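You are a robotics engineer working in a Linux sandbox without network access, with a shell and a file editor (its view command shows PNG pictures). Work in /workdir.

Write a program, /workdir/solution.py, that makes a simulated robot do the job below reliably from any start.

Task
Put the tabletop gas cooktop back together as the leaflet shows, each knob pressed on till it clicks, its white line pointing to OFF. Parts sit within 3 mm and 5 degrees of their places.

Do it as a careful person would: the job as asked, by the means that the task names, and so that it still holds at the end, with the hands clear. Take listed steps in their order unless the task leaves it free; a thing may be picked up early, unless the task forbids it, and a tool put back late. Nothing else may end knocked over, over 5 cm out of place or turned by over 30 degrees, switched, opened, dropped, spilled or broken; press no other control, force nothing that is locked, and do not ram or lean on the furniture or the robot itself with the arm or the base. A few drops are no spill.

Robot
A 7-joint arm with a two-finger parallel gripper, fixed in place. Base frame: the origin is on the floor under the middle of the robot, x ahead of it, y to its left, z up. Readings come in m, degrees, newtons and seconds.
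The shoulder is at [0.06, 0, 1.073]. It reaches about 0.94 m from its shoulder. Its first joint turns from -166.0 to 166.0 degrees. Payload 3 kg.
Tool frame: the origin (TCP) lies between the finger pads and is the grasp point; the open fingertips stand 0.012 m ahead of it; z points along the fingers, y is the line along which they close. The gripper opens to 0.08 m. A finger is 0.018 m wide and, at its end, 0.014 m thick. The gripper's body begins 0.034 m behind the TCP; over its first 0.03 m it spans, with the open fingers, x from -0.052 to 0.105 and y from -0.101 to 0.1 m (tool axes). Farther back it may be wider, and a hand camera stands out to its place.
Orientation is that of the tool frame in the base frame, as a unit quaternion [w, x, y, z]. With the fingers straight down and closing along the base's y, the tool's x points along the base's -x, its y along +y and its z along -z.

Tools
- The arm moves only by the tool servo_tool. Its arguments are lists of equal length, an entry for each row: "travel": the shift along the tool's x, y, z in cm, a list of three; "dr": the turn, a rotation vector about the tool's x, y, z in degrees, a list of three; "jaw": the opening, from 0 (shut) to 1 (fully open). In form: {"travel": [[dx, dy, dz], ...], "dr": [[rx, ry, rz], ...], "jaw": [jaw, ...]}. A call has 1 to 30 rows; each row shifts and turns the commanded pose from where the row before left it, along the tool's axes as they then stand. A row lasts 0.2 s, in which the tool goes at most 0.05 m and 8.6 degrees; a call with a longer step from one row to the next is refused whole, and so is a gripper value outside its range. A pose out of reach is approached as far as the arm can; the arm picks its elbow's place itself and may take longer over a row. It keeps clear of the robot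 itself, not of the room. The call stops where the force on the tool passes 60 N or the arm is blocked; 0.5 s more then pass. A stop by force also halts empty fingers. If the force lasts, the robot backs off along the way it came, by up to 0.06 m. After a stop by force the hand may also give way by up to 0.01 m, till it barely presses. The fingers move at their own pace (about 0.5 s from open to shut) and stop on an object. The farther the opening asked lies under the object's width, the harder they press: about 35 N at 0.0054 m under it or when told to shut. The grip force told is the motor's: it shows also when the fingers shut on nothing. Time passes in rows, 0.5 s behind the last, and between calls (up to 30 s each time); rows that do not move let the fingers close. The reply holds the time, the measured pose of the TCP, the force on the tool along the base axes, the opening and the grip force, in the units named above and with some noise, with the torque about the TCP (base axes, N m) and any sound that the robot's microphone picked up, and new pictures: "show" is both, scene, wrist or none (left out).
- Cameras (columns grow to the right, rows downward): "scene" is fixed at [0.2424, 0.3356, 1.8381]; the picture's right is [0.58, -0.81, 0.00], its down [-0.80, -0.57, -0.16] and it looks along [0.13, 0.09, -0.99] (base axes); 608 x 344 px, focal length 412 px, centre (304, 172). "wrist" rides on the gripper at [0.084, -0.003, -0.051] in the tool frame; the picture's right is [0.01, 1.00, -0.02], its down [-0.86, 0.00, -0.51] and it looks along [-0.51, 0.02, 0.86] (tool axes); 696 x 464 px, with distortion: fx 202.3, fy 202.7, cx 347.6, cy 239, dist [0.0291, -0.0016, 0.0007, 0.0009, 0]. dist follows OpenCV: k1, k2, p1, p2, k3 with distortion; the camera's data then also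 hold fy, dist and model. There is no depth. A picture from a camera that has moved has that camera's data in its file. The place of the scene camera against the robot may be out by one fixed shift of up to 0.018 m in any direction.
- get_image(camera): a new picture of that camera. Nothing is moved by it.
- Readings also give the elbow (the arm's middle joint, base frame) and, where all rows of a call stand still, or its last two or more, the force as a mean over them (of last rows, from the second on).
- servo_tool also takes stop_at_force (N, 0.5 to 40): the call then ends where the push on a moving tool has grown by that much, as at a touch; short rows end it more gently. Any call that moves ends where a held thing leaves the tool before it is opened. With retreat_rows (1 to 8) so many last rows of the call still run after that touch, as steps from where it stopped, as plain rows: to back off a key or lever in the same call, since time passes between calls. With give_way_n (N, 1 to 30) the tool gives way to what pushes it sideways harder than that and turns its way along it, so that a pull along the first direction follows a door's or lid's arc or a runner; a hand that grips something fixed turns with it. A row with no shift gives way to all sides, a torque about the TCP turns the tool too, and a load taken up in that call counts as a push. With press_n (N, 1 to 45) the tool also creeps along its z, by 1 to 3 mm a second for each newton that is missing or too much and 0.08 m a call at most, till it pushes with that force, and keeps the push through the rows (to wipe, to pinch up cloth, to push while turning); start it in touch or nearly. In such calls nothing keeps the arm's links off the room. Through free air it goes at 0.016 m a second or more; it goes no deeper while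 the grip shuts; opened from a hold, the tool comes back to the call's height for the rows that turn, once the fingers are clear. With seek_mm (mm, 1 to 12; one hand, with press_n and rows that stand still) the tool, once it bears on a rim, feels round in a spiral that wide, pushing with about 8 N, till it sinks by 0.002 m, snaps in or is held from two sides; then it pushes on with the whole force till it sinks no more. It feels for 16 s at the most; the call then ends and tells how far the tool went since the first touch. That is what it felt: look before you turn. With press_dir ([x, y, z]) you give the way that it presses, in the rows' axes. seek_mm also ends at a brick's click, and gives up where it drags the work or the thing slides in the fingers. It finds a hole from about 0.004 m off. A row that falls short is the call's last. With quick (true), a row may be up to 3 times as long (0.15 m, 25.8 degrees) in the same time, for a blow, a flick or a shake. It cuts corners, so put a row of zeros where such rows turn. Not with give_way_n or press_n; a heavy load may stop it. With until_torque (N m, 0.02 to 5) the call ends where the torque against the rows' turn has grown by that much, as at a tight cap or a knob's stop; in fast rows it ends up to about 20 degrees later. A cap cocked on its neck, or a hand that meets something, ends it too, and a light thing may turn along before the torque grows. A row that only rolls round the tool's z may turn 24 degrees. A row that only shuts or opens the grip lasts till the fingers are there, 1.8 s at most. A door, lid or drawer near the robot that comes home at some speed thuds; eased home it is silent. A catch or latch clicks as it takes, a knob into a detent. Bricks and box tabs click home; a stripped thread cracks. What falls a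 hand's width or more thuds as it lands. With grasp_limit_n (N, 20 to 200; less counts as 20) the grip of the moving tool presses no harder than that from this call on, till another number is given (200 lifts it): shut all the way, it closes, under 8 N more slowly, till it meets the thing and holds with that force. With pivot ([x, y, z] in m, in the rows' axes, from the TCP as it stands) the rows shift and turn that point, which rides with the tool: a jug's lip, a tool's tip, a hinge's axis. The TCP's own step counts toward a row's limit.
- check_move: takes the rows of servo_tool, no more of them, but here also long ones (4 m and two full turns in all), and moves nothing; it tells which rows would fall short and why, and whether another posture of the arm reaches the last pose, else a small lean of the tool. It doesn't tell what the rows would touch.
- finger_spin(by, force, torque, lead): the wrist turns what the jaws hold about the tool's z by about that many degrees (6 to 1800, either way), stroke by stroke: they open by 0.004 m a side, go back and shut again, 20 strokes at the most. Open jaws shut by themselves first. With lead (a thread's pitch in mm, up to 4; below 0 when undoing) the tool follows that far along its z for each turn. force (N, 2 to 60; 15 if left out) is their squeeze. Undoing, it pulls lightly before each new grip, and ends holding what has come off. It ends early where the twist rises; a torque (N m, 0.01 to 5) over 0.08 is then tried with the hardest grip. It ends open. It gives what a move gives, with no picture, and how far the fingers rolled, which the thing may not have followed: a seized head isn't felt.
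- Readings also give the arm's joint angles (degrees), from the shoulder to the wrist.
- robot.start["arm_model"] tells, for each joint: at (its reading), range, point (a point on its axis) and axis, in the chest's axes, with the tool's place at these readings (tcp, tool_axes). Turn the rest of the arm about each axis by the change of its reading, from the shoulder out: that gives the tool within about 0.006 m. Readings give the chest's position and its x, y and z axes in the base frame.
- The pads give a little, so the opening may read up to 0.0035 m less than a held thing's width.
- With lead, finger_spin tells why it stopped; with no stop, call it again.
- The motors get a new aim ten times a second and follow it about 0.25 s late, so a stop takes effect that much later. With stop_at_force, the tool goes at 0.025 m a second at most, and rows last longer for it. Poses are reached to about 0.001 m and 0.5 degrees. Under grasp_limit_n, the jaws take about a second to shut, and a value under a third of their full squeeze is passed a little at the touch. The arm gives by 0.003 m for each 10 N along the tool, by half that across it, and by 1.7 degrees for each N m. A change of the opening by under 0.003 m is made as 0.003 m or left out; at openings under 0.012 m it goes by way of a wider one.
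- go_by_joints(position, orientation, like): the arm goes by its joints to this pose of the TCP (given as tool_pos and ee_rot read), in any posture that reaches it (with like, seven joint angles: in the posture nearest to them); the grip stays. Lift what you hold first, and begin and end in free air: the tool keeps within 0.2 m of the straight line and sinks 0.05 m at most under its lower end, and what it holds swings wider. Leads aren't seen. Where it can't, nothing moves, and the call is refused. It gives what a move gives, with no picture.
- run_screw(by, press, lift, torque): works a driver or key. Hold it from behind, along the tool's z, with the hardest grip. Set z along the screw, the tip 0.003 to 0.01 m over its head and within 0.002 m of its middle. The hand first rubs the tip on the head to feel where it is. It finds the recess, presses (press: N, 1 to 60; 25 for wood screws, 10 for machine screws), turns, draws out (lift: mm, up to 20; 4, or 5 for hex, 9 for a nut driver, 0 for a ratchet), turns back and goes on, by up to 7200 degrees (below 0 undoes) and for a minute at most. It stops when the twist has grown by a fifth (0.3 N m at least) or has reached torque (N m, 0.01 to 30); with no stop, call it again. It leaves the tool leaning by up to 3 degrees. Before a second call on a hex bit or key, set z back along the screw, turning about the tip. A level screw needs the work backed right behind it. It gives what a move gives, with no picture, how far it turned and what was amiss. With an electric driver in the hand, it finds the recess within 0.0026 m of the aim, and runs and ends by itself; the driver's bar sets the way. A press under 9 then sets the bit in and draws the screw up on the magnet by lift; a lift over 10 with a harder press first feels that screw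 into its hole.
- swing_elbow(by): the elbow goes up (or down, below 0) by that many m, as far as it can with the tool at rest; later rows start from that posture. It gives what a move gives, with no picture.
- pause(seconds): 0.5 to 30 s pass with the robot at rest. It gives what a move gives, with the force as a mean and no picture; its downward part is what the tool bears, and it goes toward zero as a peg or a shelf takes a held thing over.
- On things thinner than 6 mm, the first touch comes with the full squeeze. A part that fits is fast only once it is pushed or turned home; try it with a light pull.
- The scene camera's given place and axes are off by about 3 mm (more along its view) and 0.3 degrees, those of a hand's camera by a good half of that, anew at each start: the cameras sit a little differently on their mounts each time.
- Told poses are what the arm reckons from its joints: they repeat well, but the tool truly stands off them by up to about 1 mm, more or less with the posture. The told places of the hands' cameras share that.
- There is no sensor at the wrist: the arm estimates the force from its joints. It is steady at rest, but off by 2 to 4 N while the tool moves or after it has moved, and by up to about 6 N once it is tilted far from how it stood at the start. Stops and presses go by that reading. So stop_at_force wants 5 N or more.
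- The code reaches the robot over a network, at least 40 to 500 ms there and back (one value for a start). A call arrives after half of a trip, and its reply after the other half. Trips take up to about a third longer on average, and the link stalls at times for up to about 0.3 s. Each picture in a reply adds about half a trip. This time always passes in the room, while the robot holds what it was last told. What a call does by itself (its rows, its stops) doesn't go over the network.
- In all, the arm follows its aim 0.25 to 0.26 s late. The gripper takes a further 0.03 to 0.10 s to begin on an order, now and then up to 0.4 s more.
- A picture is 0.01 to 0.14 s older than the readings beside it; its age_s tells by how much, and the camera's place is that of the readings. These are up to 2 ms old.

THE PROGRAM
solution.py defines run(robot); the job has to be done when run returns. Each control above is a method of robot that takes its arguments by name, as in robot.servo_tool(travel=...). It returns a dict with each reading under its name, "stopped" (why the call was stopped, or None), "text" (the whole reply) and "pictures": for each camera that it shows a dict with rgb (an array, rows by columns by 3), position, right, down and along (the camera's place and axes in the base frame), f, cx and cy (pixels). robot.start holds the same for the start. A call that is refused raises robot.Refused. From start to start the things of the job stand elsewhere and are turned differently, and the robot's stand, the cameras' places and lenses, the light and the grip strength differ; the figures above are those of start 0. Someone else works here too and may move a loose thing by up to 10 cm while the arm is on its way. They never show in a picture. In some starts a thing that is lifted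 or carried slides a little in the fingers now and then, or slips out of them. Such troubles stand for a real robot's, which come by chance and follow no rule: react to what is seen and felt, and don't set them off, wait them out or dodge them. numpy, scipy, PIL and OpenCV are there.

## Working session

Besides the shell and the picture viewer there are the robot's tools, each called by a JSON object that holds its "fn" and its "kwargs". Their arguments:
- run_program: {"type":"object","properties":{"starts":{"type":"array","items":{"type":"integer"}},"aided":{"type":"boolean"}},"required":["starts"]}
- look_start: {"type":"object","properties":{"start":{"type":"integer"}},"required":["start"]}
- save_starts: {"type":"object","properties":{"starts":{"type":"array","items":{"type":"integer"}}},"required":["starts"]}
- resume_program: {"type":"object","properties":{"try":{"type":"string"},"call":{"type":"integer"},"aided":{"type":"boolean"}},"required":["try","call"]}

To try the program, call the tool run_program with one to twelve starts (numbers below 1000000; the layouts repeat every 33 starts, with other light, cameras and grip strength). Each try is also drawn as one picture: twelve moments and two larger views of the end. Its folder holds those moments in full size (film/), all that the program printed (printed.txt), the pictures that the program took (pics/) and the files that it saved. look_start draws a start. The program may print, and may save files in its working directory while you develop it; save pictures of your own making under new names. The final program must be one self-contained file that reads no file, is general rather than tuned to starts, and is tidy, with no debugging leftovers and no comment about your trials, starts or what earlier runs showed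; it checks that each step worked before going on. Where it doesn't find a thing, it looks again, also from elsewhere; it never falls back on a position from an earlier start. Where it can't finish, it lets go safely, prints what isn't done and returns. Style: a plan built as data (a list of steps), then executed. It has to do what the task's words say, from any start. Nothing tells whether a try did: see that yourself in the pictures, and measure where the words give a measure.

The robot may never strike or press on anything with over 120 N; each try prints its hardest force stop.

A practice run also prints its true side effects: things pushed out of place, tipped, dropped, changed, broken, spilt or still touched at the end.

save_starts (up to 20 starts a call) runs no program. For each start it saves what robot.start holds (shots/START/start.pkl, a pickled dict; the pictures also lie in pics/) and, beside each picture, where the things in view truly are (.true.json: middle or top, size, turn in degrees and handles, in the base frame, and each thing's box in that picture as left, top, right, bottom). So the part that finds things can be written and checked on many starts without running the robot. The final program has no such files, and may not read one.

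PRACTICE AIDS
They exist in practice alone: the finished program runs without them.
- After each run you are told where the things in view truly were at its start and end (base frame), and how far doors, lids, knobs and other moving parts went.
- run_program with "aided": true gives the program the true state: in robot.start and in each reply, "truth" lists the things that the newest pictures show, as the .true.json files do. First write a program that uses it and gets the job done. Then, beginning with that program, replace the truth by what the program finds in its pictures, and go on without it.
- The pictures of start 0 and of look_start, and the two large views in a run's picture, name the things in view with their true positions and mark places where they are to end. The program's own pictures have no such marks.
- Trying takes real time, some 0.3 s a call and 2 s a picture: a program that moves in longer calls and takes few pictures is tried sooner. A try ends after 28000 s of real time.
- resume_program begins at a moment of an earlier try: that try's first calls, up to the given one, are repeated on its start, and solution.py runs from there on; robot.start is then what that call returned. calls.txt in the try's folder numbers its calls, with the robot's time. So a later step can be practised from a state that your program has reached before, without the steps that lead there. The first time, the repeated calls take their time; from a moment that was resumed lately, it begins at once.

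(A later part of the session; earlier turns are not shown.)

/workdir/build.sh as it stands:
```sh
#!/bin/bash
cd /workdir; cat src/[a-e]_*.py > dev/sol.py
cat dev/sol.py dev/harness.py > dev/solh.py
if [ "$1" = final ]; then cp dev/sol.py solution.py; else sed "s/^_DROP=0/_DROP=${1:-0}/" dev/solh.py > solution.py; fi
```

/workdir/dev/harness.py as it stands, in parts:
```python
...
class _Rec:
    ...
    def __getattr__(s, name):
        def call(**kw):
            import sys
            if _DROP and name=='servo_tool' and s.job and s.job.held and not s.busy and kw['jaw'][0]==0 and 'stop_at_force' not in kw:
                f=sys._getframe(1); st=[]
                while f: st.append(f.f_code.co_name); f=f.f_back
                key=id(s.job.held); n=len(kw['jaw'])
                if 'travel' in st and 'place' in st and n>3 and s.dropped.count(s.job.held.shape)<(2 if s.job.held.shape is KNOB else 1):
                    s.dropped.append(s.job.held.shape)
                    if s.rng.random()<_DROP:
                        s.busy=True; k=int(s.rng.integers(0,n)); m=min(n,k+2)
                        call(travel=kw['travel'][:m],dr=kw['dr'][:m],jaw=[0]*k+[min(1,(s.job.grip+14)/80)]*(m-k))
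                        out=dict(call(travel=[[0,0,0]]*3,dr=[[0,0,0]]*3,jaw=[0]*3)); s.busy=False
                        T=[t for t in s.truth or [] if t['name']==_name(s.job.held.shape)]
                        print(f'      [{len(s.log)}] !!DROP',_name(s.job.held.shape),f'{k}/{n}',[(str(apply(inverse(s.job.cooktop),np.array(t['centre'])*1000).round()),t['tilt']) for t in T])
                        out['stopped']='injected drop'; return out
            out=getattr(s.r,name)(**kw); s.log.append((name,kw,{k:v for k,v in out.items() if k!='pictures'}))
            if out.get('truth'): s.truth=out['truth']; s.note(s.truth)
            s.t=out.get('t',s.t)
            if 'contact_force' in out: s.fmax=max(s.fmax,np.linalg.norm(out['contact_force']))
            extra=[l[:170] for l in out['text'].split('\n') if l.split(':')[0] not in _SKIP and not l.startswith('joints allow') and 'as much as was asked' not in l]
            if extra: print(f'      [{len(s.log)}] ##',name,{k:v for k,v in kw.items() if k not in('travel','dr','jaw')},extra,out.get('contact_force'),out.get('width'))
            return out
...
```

```bash
cd /workdir && grep -hE '^>>' runs/0{18,2,3,4}*/trace.txt | sed -E 's/^>> \[[0-9]+\] [a-z ]+: //; s/[0-9.]+/N/g' | cut -c1-90 | sort | uniq -c | sort -rn | head -14; grep -E '^>>.*(slip|left the|lost)' runs/0*/trace.txt | cut -c1-130
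```

```text
     84 the arm was stopped: injected drop
     53 it isn't where it was seen
     20 it has been moved
     17 the hand can't get at it
     12 the cooktop isn't to be seen
     12 the camera can't be brought to the place
     10 the arm was stopped: stopped in row N: the held thing left the tool; the commanded pose is
      7 right knob
      6 left knob
      5 the arm was stopped: stopped in row N: the force on the tool changed by as much as was ask
      5 small pan support
      5 small burner cap
      5 no grasp lets it be fitted
      5 large pan support
runs/010_start1/trace.txt:>> [281] right knob: it didn't slip onto its stem
runs/010_start1/trace.txt:>> [289] right knob: it didn't slip onto its stem
runs/010_start1/trace.txt:>> [297] right knob: it didn't slip onto its stem
runs/010_start1/trace.txt:>> [305] right knob: it didn't slip onto its stem
runs/010_start1/trace.txt:>> [313] right knob: it didn't slip onto its stem
runs/010_start1/trace.txt:>> [321] right knob: it didn't slip onto its stem
runs/010_start1/trace.txt:>> [329] right knob: it didn't slip onto its stem
runs/010_start1/trace.txt:>> [337] right knob: it didn't slip onto its stem
runs/010_start3/trace.txt:>> [53] small drip bowl: the arm was stopped: stopped in row 4: the held thing left the tool; the comman
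runs/010_start3/trace.txt:>> [131] large burner cap: the arm was stopped: stopped in row 3: the held thing left the tool; the comm
runs/010_start4/trace.txt:>> [254] right knob: it didn't slip onto its stem
runs/010_start4/trace.txt:>> [262] right knob: it didn't slip onto its stem
runs/010_start4/trace.txt:>> [270] right knob: it didn't slip onto its stem
runs/010_start4/trace.txt:>> [278] right knob: it didn't slip onto its stem
runs/010_start4/trace.txt:>> [286] right knob: it didn't slip onto its stem
runs/010_start4/trace.txt:>> [294] right knob: it didn't slip onto its stem
runs/010_start4/trace.txt:>> [302] right knob: it didn't slip onto its stem
runs/010_start4/trace.txt:>> [310] right knob: it didn't slip onto its stem
runs/010_start5/trace.txt:>> [118] large burner cap: the arm was stopped: stopped in row 3: the held thing left the tool; the comm
runs/010_start5/trace.txt:>> [191] small pan support: the arm was stopped: stopped in row 4: the held thing left the tool; the com
runs/010_start6/trace.txt:>> [219] left knob: it didn't slip onto its stem
runs/010_start9/trace.txt:>> [209] left knob: it didn't slip onto its stem
runs/021_start19/trace.txt:>> [125] large burner cap: the arm was stopped: stopped in row 1: the held thing left the tool; the com
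runs/024_start2/trace.txt:>> [30] large burner cap the arm was stopped: stopped in row 4: the held thing left the tool; the comman
runs/024_start2/trace.txt:>> [64] large burner head the arm was stopped: stopped in row 1: the held thing left the tool; the comma
runs/027_start7/trace.txt:>> [63] small burner cap the arm was stopped: stopped in row 4: the held thing left the tool; the comman
runs/028_start2/trace.txt:>> [263] large burner cap: the arm was stopped: stopped in row 4: the held thing left the tool; the comm
runs/029_start7/trace.txt:>> [291] small burner cap the arm was stopped: stopped in row 4: the held thing left the tool; the comma
runs/031_start67/trace.txt:>> [268] small pan support: the arm was stopped: stopped in row 4: the held thing left the tool; the co
runs/031_start74/trace.txt:>> [50] large drip bowl: the arm was stopped: stopped in row 2: the held thing left the tool; the comma
runs/032_start72/trace.txt:>> [300] small pan support: the arm was stopped: stopped in row 4: the held thing left the tool; the co
runs/032_start72/trace.txt:>> [329] small pan support: the arm was stopped: stopped in row 3: the held thing left the tool; the co
runs/032_start76/trace.txt:>> [32] large drip bowl: the arm was stopped: stopped in row 2: the held thing left the tool; the comma
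runs/032_start76/trace.txt:>> [225] large burner cap: the arm was stopped: stopped in row 3: the held thing left the tool; the com
runs/032_start84/trace.txt:>> [127] small burner head: the arm was stopped: stopped in row 3: the held thing left the tool; the co
runs/036_start100/trace.txt:>> [98] small burner head: the arm was stopped: stopped in row 4: the held thing left the tool; the co
```

```bash
cd /workdir && sed -i "s/if s.rng.random()<_DROP:/if s.rng.random()<_DROP*(2 if s.job.held.shape.kind=='head' else 1):/" dev/harness.py && ./build.sh 0.5
```

```text
(no output)
```

{"fn": "run_program", "kwargs": {"starts": [285,218,135,206,151,239,281,247], "aided": true}}

```text
start 285: the program ran to its end; ended at 1204 s after 545 calls; force stops 0; side effects: none; picture: runs/046_start285/film.png
truly, at the start (base frame, m): large drip bowl middle [0.236, 0.61, 0.748], turned -55.0 degrees; large burner head middle [0.301, 0.443, 0.749], turned 163.0 degrees; large burner cap middle [0.41, 0.268, 0.747], turned 21.0 degrees; large pan support middle [0.375, 0.72, 0.765], turned -55.0 degrees; small drip bowl middle [0.579, 0.098, 0.748], turned 12.0 degrees; small burner head middle [0.346, 0.362, 0.749], turned -122.0 degrees; small burner cap middle [0.482, 0.188, 0.747], turned 161.0 degrees; small pan support middle [0.797, 0.225, 0.765], turned -178.0 degrees; cooktop knob middle [0.277, 0.777, 0.752], turned 98.0 degrees; cooktop knob middle [0.663, -0.046, 0.748], turned -143.0 degrees; cooktop board middle [0.492, 0.405, 0.735], turned -55.0 degrees; tabletop gas cooktop middle [0.53, 0.431, 0.772], turned -55.0 degrees
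truly, at the end (base frame, m): large drip bowl middle [0.49, 0.532, 0.798], turned -77.0 degrees; large burner head middle [0.491, 0.532, 0.806], turned 172.0 degrees; large burner cap middle [0.491, 0.532, 0.818], turned 94.0 degrees; large pan support middle [0.491, 0.532, 0.815], turned -145.0 degrees; small drip bowl middle [0.617, 0.353, 0.798], turned 46.0 degrees; small burner head middle [0.618, 0.352, 0.806], turned -167.0 degrees; small burner cap middle [0.617, 0.352, 0.818], turned 133.0 degrees; small pan support middle [0.618, 0.352, 0.815], turned 125.0 degrees; cooktop knob middle [0.388, 0.272, 0.752], turned 46.0 degrees; cooktop knob middle [0.429, 0.415, 0.804], turned -55.0 degrees; tabletop gas cooktop middle [0.53, 0.432, 0.772], turned -55.0 degrees; cooktop board middle [0.492, 0.405, 0.735], turned -55.0 degrees; cooktop leaflet middle [0.762, 0.594, 0.864], turned -55.0 degrees
FINAL BAD 1.2/-2 1.1/-2 0.3/-2 0.4/-2 0.3/-1 0.6/-1 0.3/-2/y-0 0.4/-2/y-0 0.3/-2/y-0 89.9/-2/y-0 clicks 1
END cpu 746 calls 545 t 1203 fmax 42

start 218: the program ran to its end; ended at 793 s after 310 calls; force stops 0; side effects: none; picture: runs/046_start218/film.png
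truly, at the start (base frame, m): large drip bowl middle [0.107, 0.594, 0.753], turned -46.0 degrees; large burner head middle [0.327, 0.291, 0.754], turned 77.0 degrees; large burner cap middle [0.177, 0.466, 0.752], turned -95.0 degrees; large pan support middle [0.305, 0.762, 0.77], turned 155.0 degrees; small drip bowl middle [0.556, 0.082, 0.753], turned 26.0 degrees; small burner head middle [0.242, 0.387, 0.754], turned 47.0 degrees; small burner cap middle [0.405, 0.21, 0.752], turned 53.0 degrees; small pan support middle [0.692, 0.24, 0.77], turned 153.0 degrees; cooktop knob middle [0.07, 0.707, 0.757], turned -92.0 degrees; cooktop knob middle [0.715, 0.136, 0.757], turned -98.0 degrees
truly, at the end (base frame, m): large drip bowl middle [0.371, 0.557, 0.803], turned -76.0 degrees; large burner head middle [0.371, 0.557, 0.811], turned -162.0 degrees; large burner cap middle [0.371, 0.558, 0.823], turned 69.0 degrees; large pan support middle [0.358, 0.667, 0.805], turned 76.0 degrees; small drip bowl middle [0.525, 0.399, 0.803], turned 41.0 degrees; small burner head middle [0.524, 0.399, 0.811], turned 109.0 degrees; small burner cap middle [0.524, 0.399, 0.823], turned 41.0 degrees; small pan support middle [0.692, 0.24, 0.77], turned 153.0 degrees; cooktop knob middle [0.07, 0.707, 0.757], turned -92.0 degrees; cooktop knob middle [0.715, 0.136, 0.757], turned -98.0 degrees; tabletop gas cooktop middle [0.426, 0.463, 0.777], turned -46.0 degrees; cooktop board middle [0.393, 0.431, 0.74], turned -46.0 degrees
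FINAL BAD 0.6/-0 1.2/-0 0.6/-0 0.2/-0 1.4/0 0.2/0 111.0/-15/t33/y32 231.4/-50/y19 377.2/-53/y-46 398.4/-53/y-52 clicks 0
END cpu 467 calls 310 t 793 fmax 5

start 135: the program ran to its end; ended at 590 s after 399 calls; force stops 0; side effects: none; picture: runs/046_start135/film.png
truly, at the start (base frame, m): large drip bowl middle [0.089, 0.601, 0.751], turned -40.0 degrees; large burner head middle [0.348, 0.341, 0.752], turned -51.0 degrees; large burner cap middle [0.168, 0.465, 0.75], turned -36.0 degrees; large pan support middle [0.195, 0.743, 0.768], turned -40.0 degrees; small drip bowl middle [0.616, 0.217, 0.751], turned -142.0 degrees; small burner head middle [0.264, 0.403, 0.752], turned 36.0 degrees; small burner cap middle [0.406, 0.267, 0.75], turned 58.0 degrees; small pan support middle [0.71, 0.311, 0.768], turned 166.0 degrees; cooktop knob middle [-0.02, 0.703, 0.752], turned -134.0 degrees; cooktop knob middle [0.705, 0.157, 0.755], turned -132.0 degrees
truly, at the end (base frame, m): large drip bowl middle [0.356, 0.592, 0.801], turned -65.0 degrees; large burner head middle [0.356, 0.592, 0.809], turned -112.0 degrees; large burner cap middle [0.356, 0.592, 0.821], turned -42.0 degrees; large pan support middle [0.356, 0.593, 0.818], turned -40.0 degrees; small drip bowl middle [0.525, 0.452, 0.801], turned -120.0 degrees; small burner head middle [0.524, 0.452, 0.809], turned 157.0 degrees; small burner cap middle [0.523, 0.452, 0.821], turned 66.0 degrees; small pan support middle [0.526, 0.452, 0.818], turned 140.0 degrees; cooktop knob middle [0.326, 0.463, 0.808], turned -39.0 degrees; cooktop knob middle [0.395, 0.406, 0.808], turned -40.0 degrees; tabletop gas cooktop middle [0.42, 0.505, 0.775], turned -40.0 degrees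; cooktop board middle [0.39, 0.47, 0.738], turned -40.0 degrees; cooktop leaflet middle [0.521, 0.774, 0.867], turned -32.0 degrees
FINAL OK 0.3/-1 1.0/-1 0.3/-0 1.1/-1 0.3/-0 1.9/-0 1.1/-0/y-0 1.6/-1/y-0 0.3/-0/y1 0.8/-0/y-0 clicks 2
END cpu 81 calls 399 t 590 fmax 19

start 206: the program ran to its end; ended at 543 s after 372 calls; force stops 0; side effects: none; picture: runs/046_start206/film.png
truly, at the start (base frame, m): large drip bowl middle [0.217, 0.706, 0.767], turned -43.0 degrees; large burner head middle [0.423, 0.425, 0.768], turned 29.0 degrees; large burner cap middle [0.283, 0.568, 0.765], turned -65.0 degrees; large pan support middle [0.331, 0.841, 0.784], turned -43.0 degrees; small drip bowl middle [0.706, 0.209, 0.767], turned 107.0 degrees; small burner head middle [0.51, 0.38, 0.768], turned 144.0 degrees; small burner cap middle [0.362, 0.525, 0.765], turned 55.0 degrees; small pan support middle [0.831, 0.41, 0.784], turned 58.0 degrees; cooktop knob middle [0.127, 0.753, 0.771], turned 44.0 degrees; cooktop knob middle [0.892, 0.316, 0.771], turned -179.0 degrees; cooktop board middle [0.509, 0.556, 0.754], turned -43.0 degrees; tabletop gas cooktop middle [0.54, 0.59, 0.791], turned -43.0 degrees
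truly, at the end (base frame, m): large drip bowl middle [0.483, 0.681, 0.817], turned -43.0 degrees; large burner head middle [0.483, 0.681, 0.825], turned 93.0 degrees; large burner cap middle [0.483, 0.681, 0.836], turned -95.0 degrees; large pan support middle [0.483, 0.681, 0.834], turned -43.0 degrees; small drip bowl middle [0.643, 0.529, 0.817], turned 91.0 degrees; small burner head middle [0.642, 0.53, 0.825], turned 115.0 degrees; small burner cap middle [0.642, 0.529, 0.836], turned 129.0 degrees; small pan support middle [0.643, 0.53, 0.834], turned 47.0 degrees; cooktop knob middle [0.445, 0.554, 0.823], turned -44.0 degrees; cooktop knob middle [0.51, 0.492, 0.823], turned -44.0 degrees; tabletop gas cooktop middle [0.541, 0.59, 0.791], turned -43.0 degrees; cooktop board middle [0.509, 0.556, 0.754], turned -43.0 degrees; cooktop leaflet middle [0.73, 0.796, 0.882], turned -35.0 degrees
FINAL OK 1.1/0 1.2/0 1.1/0 0.8/0 1.1/-1 0.3/-1 1.1/0/y0 1.4/0/y0 0.7/-0/y-1 0.4/-0/y-1 clicks 2
END cpu 64 calls 372 t 543 fmax 46

start 151: the program ran to its end; ended at 1156 s after 810 calls; force stops 0; side effects: hob knob is still touched; picture: runs/046_start151/film.png
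truly, at the start (base frame, m): large drip bowl middle [0.389, 0.51, 0.755], turned -58.0 degrees; large burner head middle [0.395, 0.385, 0.756], turned -30.0 degrees; large burner cap middle [0.545, 0.191, 0.754], turned 100.0 degrees; large pan support middle [0.533, 0.613, 0.772], turned -58.0 degrees; small drip bowl middle [0.753, 0.027, 0.755], turned 164.0 degrees; small burner head middle [0.519, 0.261, 0.756], turned 95.0 degrees; small burner cap middle [0.588, 0.133, 0.754], turned -162.0 degrees; small pan support middle [0.924, -0.001, 0.772], turned 170.0 degrees; cooktop knob middle [0.423, 0.687, 0.759], turned -6.0 degrees; cooktop knob middle [0.894, 0.159, 0.759], turned -77.0 degrees; cooktop board middle [0.635, 0.294, 0.742], turned -58.0 degrees; tabletop gas cooktop middle [0.674, 0.318, 0.779], turned -58.0 degrees
truly, at the end (base frame, m): large drip bowl middle [0.641, 0.421, 0.805], turned -42.0 degrees; large burner head middle [0.64, 0.421, 0.813], turned -94.0 degrees; large burner cap middle [0.64, 0.421, 0.825], turned 117.0 degrees; large pan support middle [0.642, 0.421, 0.822], turned -58.0 degrees; small drip bowl middle [0.757, 0.237, 0.805], turned 127.0 degrees; small burner head middle [0.757, 0.235, 0.813], turned 32.0 degrees; small burner cap middle [0.758, 0.235, 0.825], turned -132.0 degrees; small pan support middle [0.759, 0.237, 0.822], turned -148.0 degrees; cooktop knob middle [0.57, 0.253, 1.011], turned 25.0 degrees; cooktop knob middle [0.573, 0.307, 0.811], turned -58.0 degrees; tabletop gas cooktop middle [0.674, 0.318, 0.779], turned -58.0 degrees; cooktop board middle [0.636, 0.294, 0.742], turned -58.0 degrees; cooktop leaflet middle [0.942, 0.424, 0.871], turned -62.0 degrees
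FINAL BAD 1.8/-0 1.2/-0 0.9/-0 0.9/-0 0.9/-0 1.1/-0 2.8/-0/y-0 2.0/-0/y-0 1.2/-1/y-0 89.0/-1/y-0 clicks 1
END cpu 153 calls 798 t 1155 fmax 46

start 239: the program ran to its end; ended at 637 s after 221 calls; force stops 0; side effects: none; picture: runs/046_start239/film.png
truly, at the start (base frame, m): large drip bowl middle [0.217, 0.706, 0.767], turned -43.0 degrees; large burner head middle [0.423, 0.425, 0.768], turned 29.0 degrees; large burner cap middle [0.283, 0.568, 0.765], turned -65.0 degrees; large pan support middle [0.331, 0.841, 0.784], turned -43.0 degrees; small drip bowl middle [0.706, 0.209, 0.767], turned 107.0 degrees; small burner head middle [0.51, 0.38, 0.768], turned 144.0 degrees; small burner cap middle [0.362, 0.525, 0.765], turned 55.0 degrees; small pan support middle [0.831, 0.41, 0.784], turned 58.0 degrees; cooktop knob middle [0.127, 0.753, 0.771], turned 44.0 degrees; cooktop knob middle [0.892, 0.316, 0.771], turned -179.0 degrees
truly, at the end (base frame, m): large drip bowl middle [0.482, 0.681, 0.817], turned -46.0 degrees; large burner head middle [0.436, 0.492, 0.781], turned 24.0 degrees; large burner cap middle [0.283, 0.568, 0.765], turned -65.0 degrees; large pan support middle [0.331, 0.841, 0.784], turned -43.0 degrees; small drip bowl middle [0.642, 0.529, 0.817], turned 125.0 degrees; small burner head middle [0.51, 0.38, 0.768], turned 144.0 degrees; small burner cap middle [0.362, 0.525, 0.765], turned 55.0 degrees; small pan support middle [0.831, 0.41, 0.784], turned 58.0 degrees; cooktop knob middle [0.127, 0.753, 0.771], turned 44.0 degrees; cooktop knob middle [0.892, 0.316, 0.771], turned -179.0 degrees; tabletop gas cooktop middle [0.54, 0.59, 0.791], turned -43.0 degrees; cooktop board middle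 [0.509, 0.556, 0.754], turned -43.0 degrees; cooktop leaflet middle [0.73, 0.796, 0.882], turned -35.0 degrees
FINAL BAD 1.2/0 1.9/0 194.8/-44/t53 199.4/-57 228.1/-71 278.9/-71 218.9/-50/y0 225.1/-50/y11 373.6/-52/y87 421.9/-52/y-136 clicks 0
END cpu 427 calls 221 t 637 fmax 5

start 281: the program ran to its end; ended at 583 s after 389 calls; force stops 0; side effects: none; picture: runs/046_start281/film.png
truly, at the start (base frame, m): large drip bowl middle [0.611, 0.246, 0.747], turned -101.0 degrees; large burner head middle [0.542, 0.1, 0.748], turned 143.0 degrees; large burner cap middle [0.49, -0.127, 0.746], turned 64.0 degrees; large pan support middle [0.786, 0.222, 0.764], turned -101.0 degrees; small drip bowl middle [0.446, -0.384, 0.747], turned -40.0 degrees; small burner head middle [0.541, 0.029, 0.748], turned 71.0 degrees; small burner cap middle [0.502, -0.192, 0.746], turned 115.0 degrees; small pan support middle [0.699, -0.471, 0.764], turned -11.0 degrees; cooktop knob middle [0.669, 0.362, 0.751], turned 14.0 degrees; cooktop knob middle [0.627, -0.337, 0.751], turned 151.0 degrees; tabletop gas cooktop middle [0.686, -0.089, 0.771], turned -101.0 degrees; cooktop board middle [0.641, -0.081, 0.734], turned -101.0 degrees
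truly, at the end (base frame, m): large drip bowl middle [0.731, 0.007, 0.797], turned -130.0 degrees; large burner head middle [0.732, 0.008, 0.805], turned -134.0 degrees; large burner cap middle [0.733, 0.008, 0.817], turned 48.0 degrees; large pan support middle [0.732, 0.006, 0.814], turned 169.0 degrees; small drip bowl middle [0.689, -0.209, 0.797], turned -22.0 degrees; small burner head middle [0.689, -0.207, 0.805], turned 10.0 degrees; small burner cap middle [0.689, -0.208, 0.817], turned 151.0 degrees; small pan support middle [0.689, -0.208, 0.814], turned 79.0 degrees; cooktop knob middle [0.586, -0.116, 0.804], turned -101.0 degrees; cooktop knob middle [0.604, -0.028, 0.804], turned -101.0 degrees; tabletop gas cooktop middle [0.685, -0.09, 0.771], turned -101.0 degrees; cooktop board middle [0.641, -0.081, 0.734], turned -101.0 degrees; cooktop leaflet middle [0.953, -0.068, 0.863], turned -98.0 degrees
FINAL OK 1.6/-1 1.8/-1 0.7/-1 0.4/-1 1.5/-0 0.9/-0 2.6/-1/y0 0.9/-1/y0 0.8/-0/y0 0.7/-0/y0 clicks 2
END cpu 71 calls 389 t 583 fmax 46

start 247: the program ran to its end; ended at 905 s after 473 calls; force stops 0; side effects: none; picture: runs/046_start247/film.png
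truly, at the start (base frame, m): large drip bowl middle [0.092, 0.651, 0.749], turned -43.0 degrees; large burner head middle [0.326, 0.385, 0.75], turned -27.0 degrees; large burner cap middle [0.153, 0.485, 0.748], turned -74.0 degrees; large pan support middle [0.205, 0.787, 0.766], turned -43.0 degrees; small drip bowl middle [0.616, 0.121, 0.749], turned 48.0 degrees; small burner head middle [0.404, 0.315, 0.75], turned 180.0 degrees; small burner cap middle [0.232, 0.455, 0.748], turned 166.0 degrees; small pan support middle [0.735, 0.363, 0.766], turned -50.0 degrees; cooktop knob middle [0.01, 0.731, 0.753], turned 179.0 degrees; cooktop knob middle [0.664, 0.269, 0.753], turned 26.0 degrees
truly, at the end (base frame, m): large drip bowl middle [0.358, 0.628, 0.799], turned -54.0 degrees; large burner head middle [0.358, 0.628, 0.807], turned -34.0 degrees; large burner cap middle [0.359, 0.627, 0.819], turned -136.0 degrees; large pan support middle [0.358, 0.628, 0.816], turned 137.0 degrees; small drip bowl middle [0.519, 0.477, 0.799], turned 80.0 degrees; small burner head middle [0.519, 0.478, 0.807], turned 136.0 degrees; small burner cap middle [0.519, 0.477, 0.819], turned 120.0 degrees; small pan support middle [0.519, 0.478, 0.816], turned -43.0 degrees; cooktop knob middle [0.321, 0.501, 0.806], turned -42.0 degrees; cooktop knob middle [0.387, 0.439, 0.806], turned -43.0 degrees; tabletop gas cooktop middle [0.417, 0.537, 0.773], turned -43.0 degrees; cooktop board middle [0.385, 0.504, 0.736], turned -43.0 degrees; cooktop leaflet middle [0.604, 0.764, 0.865], turned -49.0 degrees
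FINAL OK 1.0/-1 0.5/-1 1.0/-1 1.1/-1 1.4/-1 0.5/-1 1.0/-1/y-0 1.1/-1/y-0 1.2/-0/y1 0.6/-0/y-0 clicks 2
END cpu 193 calls 473 t 904 fmax 47
```

```bash
cd /workdir && grep -c DROP runs/046*/trace.txt | tr '\n' ' '; echo; awk '/sits left knob True/,0' runs/046_start151/trace.txt | grep -vE "survey|seen_cook" | sed -E 's/ t=[0-9]+ cpu=[0-9.]+//; s/cooktop knob/K/; s/  +/ /g' | cut -c1-135 | awk 'NR<=34 || NR>=(110)' | head -75
```

```text
runs/046_start135/trace.txt:5 runs/046_start151/trace.txt:7 runs/046_start206/trace.txt:4 runs/046_start218/trace.txt:4 runs/046_start239/trace.txt:3 runs/046_start247/trace.txt:7 runs/046_start281/trace.txt:6 runs/046_start285/trace.txt:6 
 [373] sits left knob True 0.91 off [ 0.1 0.3 -0. ] ERR [-0.8 0.5 1. ] tilt 0.0/0 dyaw 0.4
 [376] measure K True 0.85 at [-445.9 -10.9 -49.9] yaw 51 lean 0.1 ERR [-1.4 0.1 0.8] tilt 0.1/0 dyaw -0.5
 [376] choose_grasp w=13 cost 0.0 fits=True at [ 0. 0. 24.5] twist 21 tilt 0 slack 24
 [379] measure K True 0.91 at [-445.9 -10.5 -50.4] yaw 51 lean 0.0 ERR [-1. 0.2 0.4] tilt 0.1/0 dyaw -0.0
 [384] check_hold w=12.4 score 0.93 d=[-0.3 0.2 -0.5] r=[ 0.2 -0.1 -0. ] ERR [-0.5 0.1 0.4] tilt 0.2/0 dyaw 0.0 at [-446.9 -10.5 -25.4]
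 [387] !!DROP K 8/17 [('[-250. -106. -37.]', 122), ('[-44. -87. 15.]', 0)]
>> [387] right knob: the arm was stopped: injected drop
 [391] measure K False 0.91 at [-157.5 -56.5 0.1] yaw 21 lean 0.4 ERR [ 91. -51.7 50.9] tilt 0.4/122 dyaw 46.8
 [393] measure K True 0.79 at [-240.8 -111.2 -29.8] yaw 155 lean 123.1 ERR [-1. 0.3 0.4] tilt 123.1/122 dyaw -179.6
 [395] measure K True 0.84 at [-240.6 -110.8 -30.9] yaw 155 lean 122.0 ERR [-0.7 0.4 -0.5] tilt 122.0/122 dyaw -179.3
 [395] choose_grasp w=35 cost 25.0 fits=False at [ 6.8 -0.5 -1.5] twist 62 tilt 48 slack 94
 [398] measure K True 0.81 at [-240.7 -110.8 -31.1] yaw 155 lean 121.6 ERR [-0.7 0.6 -0.6] tilt 121.7/122 dyaw -179.6
 [403] check_hold w=33.5 score 0.97 d=[ 1.2 1.4 -0.2] r=[-0.4 0. 0.1] ERR [-0.6 0.4 0.8] tilt 121.7/122 dyaw -179.2 at [-240.3 -112.2 -
 [407] check_hold w=33.5 score 0.63 d=[-0.2 -0. 0.2] r=[ 0.3 -0. -0.1] ERR [0. 0.9 0. ] tilt 90.1/91 dyaw 176.6 at [-161.9 -182.4 -8.4]
 [409] release at [-163. -181.8 -32.7] yaw -14 lean 89.8 F [1.3, -0.7, -1.6]
 [415] measure K True 0.90 at [-160.3 -170.8 -29.1] yaw -114 lean 120.6 ERR [-0.9 -0.6 1.6] tilt 120.6/122 dyaw -6.1
 [417] measure K True 0.93 at [-160.5 -169.8 -30.7] yaw 70 lean 121.6 ERR [-0.2 -0. -0.2] tilt 121.6/122 dyaw 177.5
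 [417] choose_grasp w=35 cost 35.8 fits=False at [ 4.9 -0.1 -2.2] twist -28 tilt 10 slack 241
 [420] measure K True 0.89 at [-160.6 -169.6 -30.5] yaw 71 lean 122.1 ERR [-0.2 0. -0.1] tilt 122.1/122 dyaw 178.3
 [425] check_hold w=34.1 score 0.88 d=[-0.4 0.3 -0.2] r=[-0. -0. -0.] ERR [0.1 0.7 0.4] tilt 122.0/122 dyaw 177.4 at [-160.2 -169.6 -6.
 [429] check_hold w=34.1 score 0.84 d=[ 0.5 0.1 -0.6] r=[0. 0.1 0.1] ERR [-0.8 0.5 -0. ] tilt 90.4/90 dyaw 177.6 at [ -79.3 -194.1 -7.4
 [431] release at [ -79.8 -192.9 -31.9] yaw 14 lean 90.4 F [0.6, 1.4, -0.2]
 [437] measure K True 0.87 at [ -81.2 -181.4 -29.3] yaw 94 lean 120.8 ERR [-1.3 0.4 1.3] tilt 120.8/122 dyaw -174.4
 [439] measure K True 0.91 at [ -80.9 -180.5 -30.6] yaw 88 lean 122.2 ERR [-0.7 0.8 -0.3] tilt 122.2/122 dyaw 179.2
 [439] choose_grasp w=35 cost 31.1 fits=False at [ 5.9 -0. -2.3] twist -4 tilt 20 slack 219
 [442] measure K True 0.86 at [ -80.9 -180.2 -30.5] yaw 88 lean 123.1 ERR [-0.6 0.9 -0.2] tilt 123.1/122 dyaw 179.5
 [447] check_hold w=34.1 score 0.74 d=[-1.3 0.5 1. ] r=[-0. -0. -0.] ERR [ 0.2 1.7 -1.4] tilt 123.0/122 dyaw -179.5 at [ -81.2 -179.1 -
 [451] check_hold w=34.1 score 0.73 d=[-1. -0.1 0.9] r=[ 0. -0. 0.] ERR [ 2.2 2.5 -1.1] tilt 90.4/89 dyaw -91.3 at [ -79.9 -181.9 -8.5]
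 [453] release at [ -80.1 -182.3 -33.9] yaw 34 lean 90.2 F [0.3, -0.8, -1.4]
 [459] measure K True 0.92 at [ -79.6 -172.2 -29.8] yaw 91 lean 122.5 ERR [-1.4 0.6 0.5] tilt 122.5/122 dyaw -179.9
 [461] measure K True 0.93 at [ -79.6 -171.7 -30.8] yaw -90 lean 121.8 ERR [-0.8 0.9 -0.4] tilt 121.8/122 dyaw -0.3
 [461] choose_grasp w=35 cost 35.9 fits=False at [-4.8 0. -2.2] twist -1 tilt 10 slack 248
 [464] measure K True 0.86 at [ -79.7 -171.7 -30.4] yaw -88 lean 122.3 ERR [-0.8 0.8 -0. ] tilt 122.3/122 dyaw 1.0
 [469] check_hold w=34.1 score 0.95 d=[-0.7 0.4 0.1] r=[-0. -0. -0.1] ERR [ 0.1 1.1 -0.6] tilt 122.2/122 dyaw 1.8 at [ -79.5 -170.7 -6.
 [667] choose_grasp w=35 cost 37.8 fits=False at [-3.3 0. -2. ] twist 184 tilt 0 slack 282
 [670] measure K True 0.87 at [ 0.6 -174.2 -30. ] yaw -93 lean 123.3 ERR [-0.8 0.3 0.2] tilt 123.3/122 dyaw -0.9
 [675] check_hold w=34.1 score 0.56 d=[ 0.5 0.1 -0.6] r=[-0.1 0.1 -0.1] ERR [0.3 0.1 0.8] tilt 123.3/122 dyaw -0.0 at [ 0.7 -174.3 -4.4
 [679] check_hold w=34.1 score 0.71 d=[-0.2 0. 0.3] r=[ 0.2 0. -0. ] ERR [-0.3 0.1 0.3] tilt 90.5/89 dyaw 135.5 at [ -7.3 -181.3 -8. ] 
 [681] release at [ -7.3 -181.7 -31.9] yaw -53 lean 90.2 F [1.1, 0.2, 0.3]
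 [687] measure K True 0.90 at [ -3. -175. -30.4] yaw -125 lean 122.1 ERR [-0.6 0.3 0. ] tilt 122.1/122 dyaw -1.8
 [689] measure K True 0.90 at [ -3.2 -174.8 -30.5] yaw 53 lean 121.6 ERR [-0.6 0.4 0.1] tilt 121.6/122 dyaw 176.9
 [689] choose_grasp w=35 cost 41.8 fits=False at [ 4.3 -0.2 -3.1] twist 154 tilt 10 slack 310
 [692] measure K True 0.83 at [ -3.2 -174.7 -30.6] yaw 54 lean 122.0 ERR [-0.5 0.5 -0.2] tilt 122.0/122 dyaw 177.6
 [697] check_hold w=34.1 score 0.96 d=[ 0.2 1. -0.7] r=[-0.3 -0.2 0.3] ERR [0.2 0.4 0.9] tilt 122.3/122 dyaw 177.5 at [ -3.3 -174.9 -4.
 [700] ## servo_tool {'stop_at_force': 12} ['out of reach, approached as far as the arm can: row 2 (row 2: joint 6 at its end (1 is at 
 [701] ## servo_tool {'stop_at_force': 12} ['out of reach, approached as far as the arm can: row 1 (row 1: joint 6 at its end (1 is at 
 [702] ## servo_tool {'stop_at_force': 12} ['out of reach, approached as far as the arm can: row 1 (row 1: joint 6 at its end (1 is at 
>> [702] right knob: the arm didn't get to its aim
 [705] ## servo_tool {} ['out of reach, approached as far as the arm can: row 2 (row 2: joint 6 at its end (1 is at the shoulder); shor
 [706] ## servo_tool {} ['out of reach, approached as far as the arm can: row 1 (row 1: joint 6 at its end (1 is at the shoulder); shor
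 [707] ## servo_tool {} ['out of reach, approached as far as the arm can: row 1 (row 1: joint 6 at its end (1 is at the shoulder); shor
>> [707] right knob: the arm didn't get to its aim
 [710] ## servo_tool {} ['out of reach, approached as far as the arm can: row 2 (row 2: joint 6 at its end (1 is at the shoulder); shor
 [711] ## servo_tool {} ['out of reach, approached as far as the arm can: row 1 (row 1: joint 6 at its end (1 is at the shoulder); shor
 [712] ## servo_tool {} ['out of reach, approached as far as the arm can: row 1 (row 1: joint 6 at its end (1 is at the shoulder); shor
>> [712] right knob: the arm didn't get to its aim
 [715] ## servo_tool {} ['out of reach, approached as far as the arm can: row 2 (row 2: joint 6 at its end (1 is at the shoulder); shor
 [716] ## servo_tool {} ['out of reach, approached as far as the arm can: row 1 (row 1: joint 6 at its end (1 is at the shoulder); shor
 [717] ## servo_tool {} ['out of reach, approached as far as the arm can: row 1 (row 1: joint 6 at its end (1 is at the shoulder); shor
>> [717] right knob: the arm didn't get to its aim
 [721] ## servo_tool {'stop_at_force': 12} ['out of reach, approached as far as the arm can: row 2 (row 2: joint 6 at its end (1 is at 
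 [722] ## servo_tool {'stop_at_force': 12} ['out of reach, approached as far as the arm can: row 1 (row 1: joint 6 at its end (1 is at 
 [723] ## servo_tool {'stop_at_force': 12} ['out of reach, approached as far as the arm can: row 1 (row 1: joint 6 at its end (1 is at 
>> [723] right knob: the arm didn't get to its aim
 [725] ## servo_tool {'stop_at_force': 12} ['out of reach, approached as far as the arm can: row 2 (row 2: joint 6 at its end (1 is at 
 [726] ## servo_tool {'stop_at_force': 12} ['out of reach, approached as far as the arm can: row 1 (row 1: joint 6 at its end (1 is at 
 [727] ## servo_tool {'stop_at_force': 12} ['out of reach, approached as far as the arm can: row 1 (row 1: joint 6 at its end (1 is at 
 [728] ## servo_tool {'stop_at_force': 8} ['out of reach, approached as far as the arm can: row 2 (row 2: joint 6 at its end (1 is at t
>> [728] withdrawing: row 1 steps farther than a row can; nothing moved
 [731] ## servo_tool {} ['out of reach, approached as far as the arm can: row 2 (row 2: joint 6 at its end (1 is at the shoulder); shor
 [732] ## servo_tool {} ['out of reach, approached as far as the arm can: row 1 (row 1: joint 6 at its end (1 is at the shoulder); shor
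 [733] ## servo_tool {} ['out of reach, approached as far as the arm can: row 1 (row 1: joint 6 at its end (1 is at the shoulder); shor
 [734] ## servo_tool {'stop_at_force': 8} ['out of reach, approached as far as the arm can: row 2 (row 2: joint 6 at its end (1 is at t
>> [734] withdrawing: row 1 steps farther than a row can; nothing moved
 [737] ## servo_tool {} ['out of reach, approached as far as the arm can: row 2 (row 2: joint 6 at its end (1 is at the shoulder); shor
```

```bash
cd /workdir && wc -l src/*.py && cat src/d_arm.py
```

```text
  318 src/a_geometry.py
  308 src/b_vision.py
  223 src/c_world.py
  145 src/d_arm.py
  800 src/e_job.py
 1794 total

# ---------------------------------------------------------------------------- the arm

FINGERS_DOWN = np.diag([-1.0, 1.0, -1.0, 1.0])
OPEN = 80.0
FINGERTIPS = 12.0               # ahead of the TCP


class Trouble(Exception):
    """A step went wrong in a way that a new attempt may mend."""


def hand_frame(place, heading, pitch=0.0):
    """A tool pose: fingers down, tipped by `pitch` toward `heading`, the camera behind them."""
    return frame(place, heading, (0, -pitch, 0)) @ FINGERS_DOWN


@functools.lru_cache(maxsize=32)
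def hand_points(opening):
    """Points on the faces of the hand, in the tool frame."""
    found = []
    for number, (low, high) in enumerate(hand_boxes(opening)):
        spacing = 4 if number < 6 else 8
        points = grid(*[np.linspace(a, b, int((b - a) / spacing) + 2) for a, b in zip(low, high)])
        found.append(points[(np.isclose(points, high) | np.isclose(points, low) & (True, True, False)).any(1)])
    return np.vstack(found)


class Arm:
    """Moves the robot and keeps its latest readings."""
    TWISTS = (-105.0, 200.0)    # headings of the hand, from the way out, that the last joint allows

    def __init__(self, robot):
        self.robot, self.reading, self.opening = robot, robot.start, OPEN
        model = robot.start["arm_model"]
        joints = np.array(model["point"]) * 1000
        self.shoulder = joints[0] + np.array(robot.start["chest position"]) * 1000
        self.span = np.linalg.norm(joints[3] - joints[0]) + np.linalg.norm(joints[4] - joints[3])
        wrist = (np.array(model["tcp"]) * 1000 - joints[4]) @ np.array(model["tool_axes"]).T
        self.wrist_length, self.wrist_offset = wrist[2], np.hypot(*wrist[:2])
        self.camera = inverse(self.pose) @ View(robot.start["pictures"]["wrist"]).told
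        self.gains = white_balance(robot.start["pictures"]["wrist"])
        self.correction = np.eye(4)
        self.aim = self.pose        # the commanded pose
        self.clicks = 0             # how many have been heard

    @property
    def pose(self):
        w, x, y, z = self.reading["ee_rot"]
        pose = frame(np.array(self.reading["tool_pos"]) * 1000)
        pose[:3, :3] = Rotation.from_quat([x, y, z, w]).as_matrix()
        return pose

    @property
    def width(self):
        return self.reading["width"] * 1000

    @property
    def push(self):
        """The force with which the tool bears down."""
        return self.reading["contact_force"][2]

    def look(self):
        picture = self.robot.get_image(camera="wrist")["pictures"]["wrist"]
        view = View(picture, self.gains, self.width, self.correction)
        view.tool = view.told @ inverse(self.camera)
        return view

    def azimuth(self, place):
        return bearing(place - self.shoulder)

    def attitude(self, pose):
        """The heading of the hand, and its tilt as a level rotation vector."""
        level = (pose @ FINGERS_DOWN)[:3, :3]
        tilt = unit(np.cross(UP, level[:, 2])) * lean(level)
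        return bearing(rotation(-tilt) @ level[:, 0]), tilt

    def twist(self, pose):
        return wrap(self.attitude(pose)[0] - self.azimuth(pose[:3, 3]), -132)

    def slack(self, pose):
        """How far from stretched the arm is at a pose."""
        offset = pose[:3, 3] - self.wrist_length * pose[:3, 2] - self.shoulder
        axial = offset @ pose[:3, 2]
        return self.span - np.hypot(axial, np.sqrt(offset @ offset - axial ** 2) - self.wrist_offset)

    def reaches(self, pose, slack=3.0):
        return self.slack(pose) > slack and self.TWISTS[0] < self.twist(pose) < self.TWISTS[1]

    def path(self, start, goal, stride):
        """Poses along a straight line, with the hand turning the way that its last joint can."""
        (first, tilt), (last, goal_tilt) = self.attitude(start), self.attitude(goal)
        turn = wrap(last - first)
        if abs(turn) > 25:
            turn = (self.twist(goal) - self.twist(start)
                    + self.azimuth(goal[:3, 3]) - self.azimuth(start[:3, 3]))
        count = int(max(gap(start, goal) / stride, np.hypot(turn, np.linalg.norm(goal_tilt - tilt)) / 7.5)) + 1
        return [frame(start[:3, 3] + (goal - start)[:3, 3] * k, tilt=tilt + (goal_tilt - tilt) * k)
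                @ hand_frame((0, 0, 0), first + turn * k) for k in np.arange(1, count + 1) / count]

    def servo(self, poses, **options):
        """Leads the commanded pose through poses, a row each, and tells why that was stopped."""
        for first in range(0, len(poses), 30):
            chain = [self.aim] + poses[first:first + 30]
            rows = [inverse(a) @ b for a, b in zip(chain, chain[1:])]
            self.reading = self.robot.servo_tool(
                travel=[(row[:3, 3] / 10).tolist() for row in rows],
                dr=[rotation_vector(row).tolist() for row in rows],
                jaw=[self.opening / OPEN] * len(rows), **options)
            self.clicks += bool(re.search(r"heard:.*(snap|click)", self.reading["text"]))
            if self.reading["stopped"]:
                self.aim = self.pose
                return self.reading["stopped"]
            self.aim = self.pose if "out of reach" in self.reading["text"] else chain[-1]
        return None

    def move(self, goal, stride=40.0, **options):
        return self.servo(self.path(self.aim, goal, stride), **options)

    def go(self, goal, stride=40.0, **options):
        """Moves through free air to a pose."""
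        for _ in range(3):
            stopped = self.move(goal, stride, **options)
            if stopped:
                raise Trouble(f"the arm was stopped: {stopped}")
            if gap(self.pose, goal) < 2.2 and angle_between(self.pose, goal) < 1.2:
                self.trim(0.25)
                return
            self.trim(1)
        if gap(self.pose, goal) > 5 or angle_between(self.pose, goal) > 4:
            raise Trouble("the arm didn't get to its aim")

    def trim(self, share):
        """Makes later moves allow for a share of what the tool now stands off its aim."""
        error = inverse(self.aim) @ self.pose
        self.aim = self.aim @ frame(error[:3, 3] * share, tilt=rotation_vector(error) * share)

    def feel(self, goal, force=7.0):
        """Creeps toward a pose, and tells whether it met something on the way."""
        return bool(self.move(goal, 1.5, stop_at_force=force))

    def set_opening(self, opening):
        self.opening = min(opening, OPEN)
        self.servo([self.aim])
```

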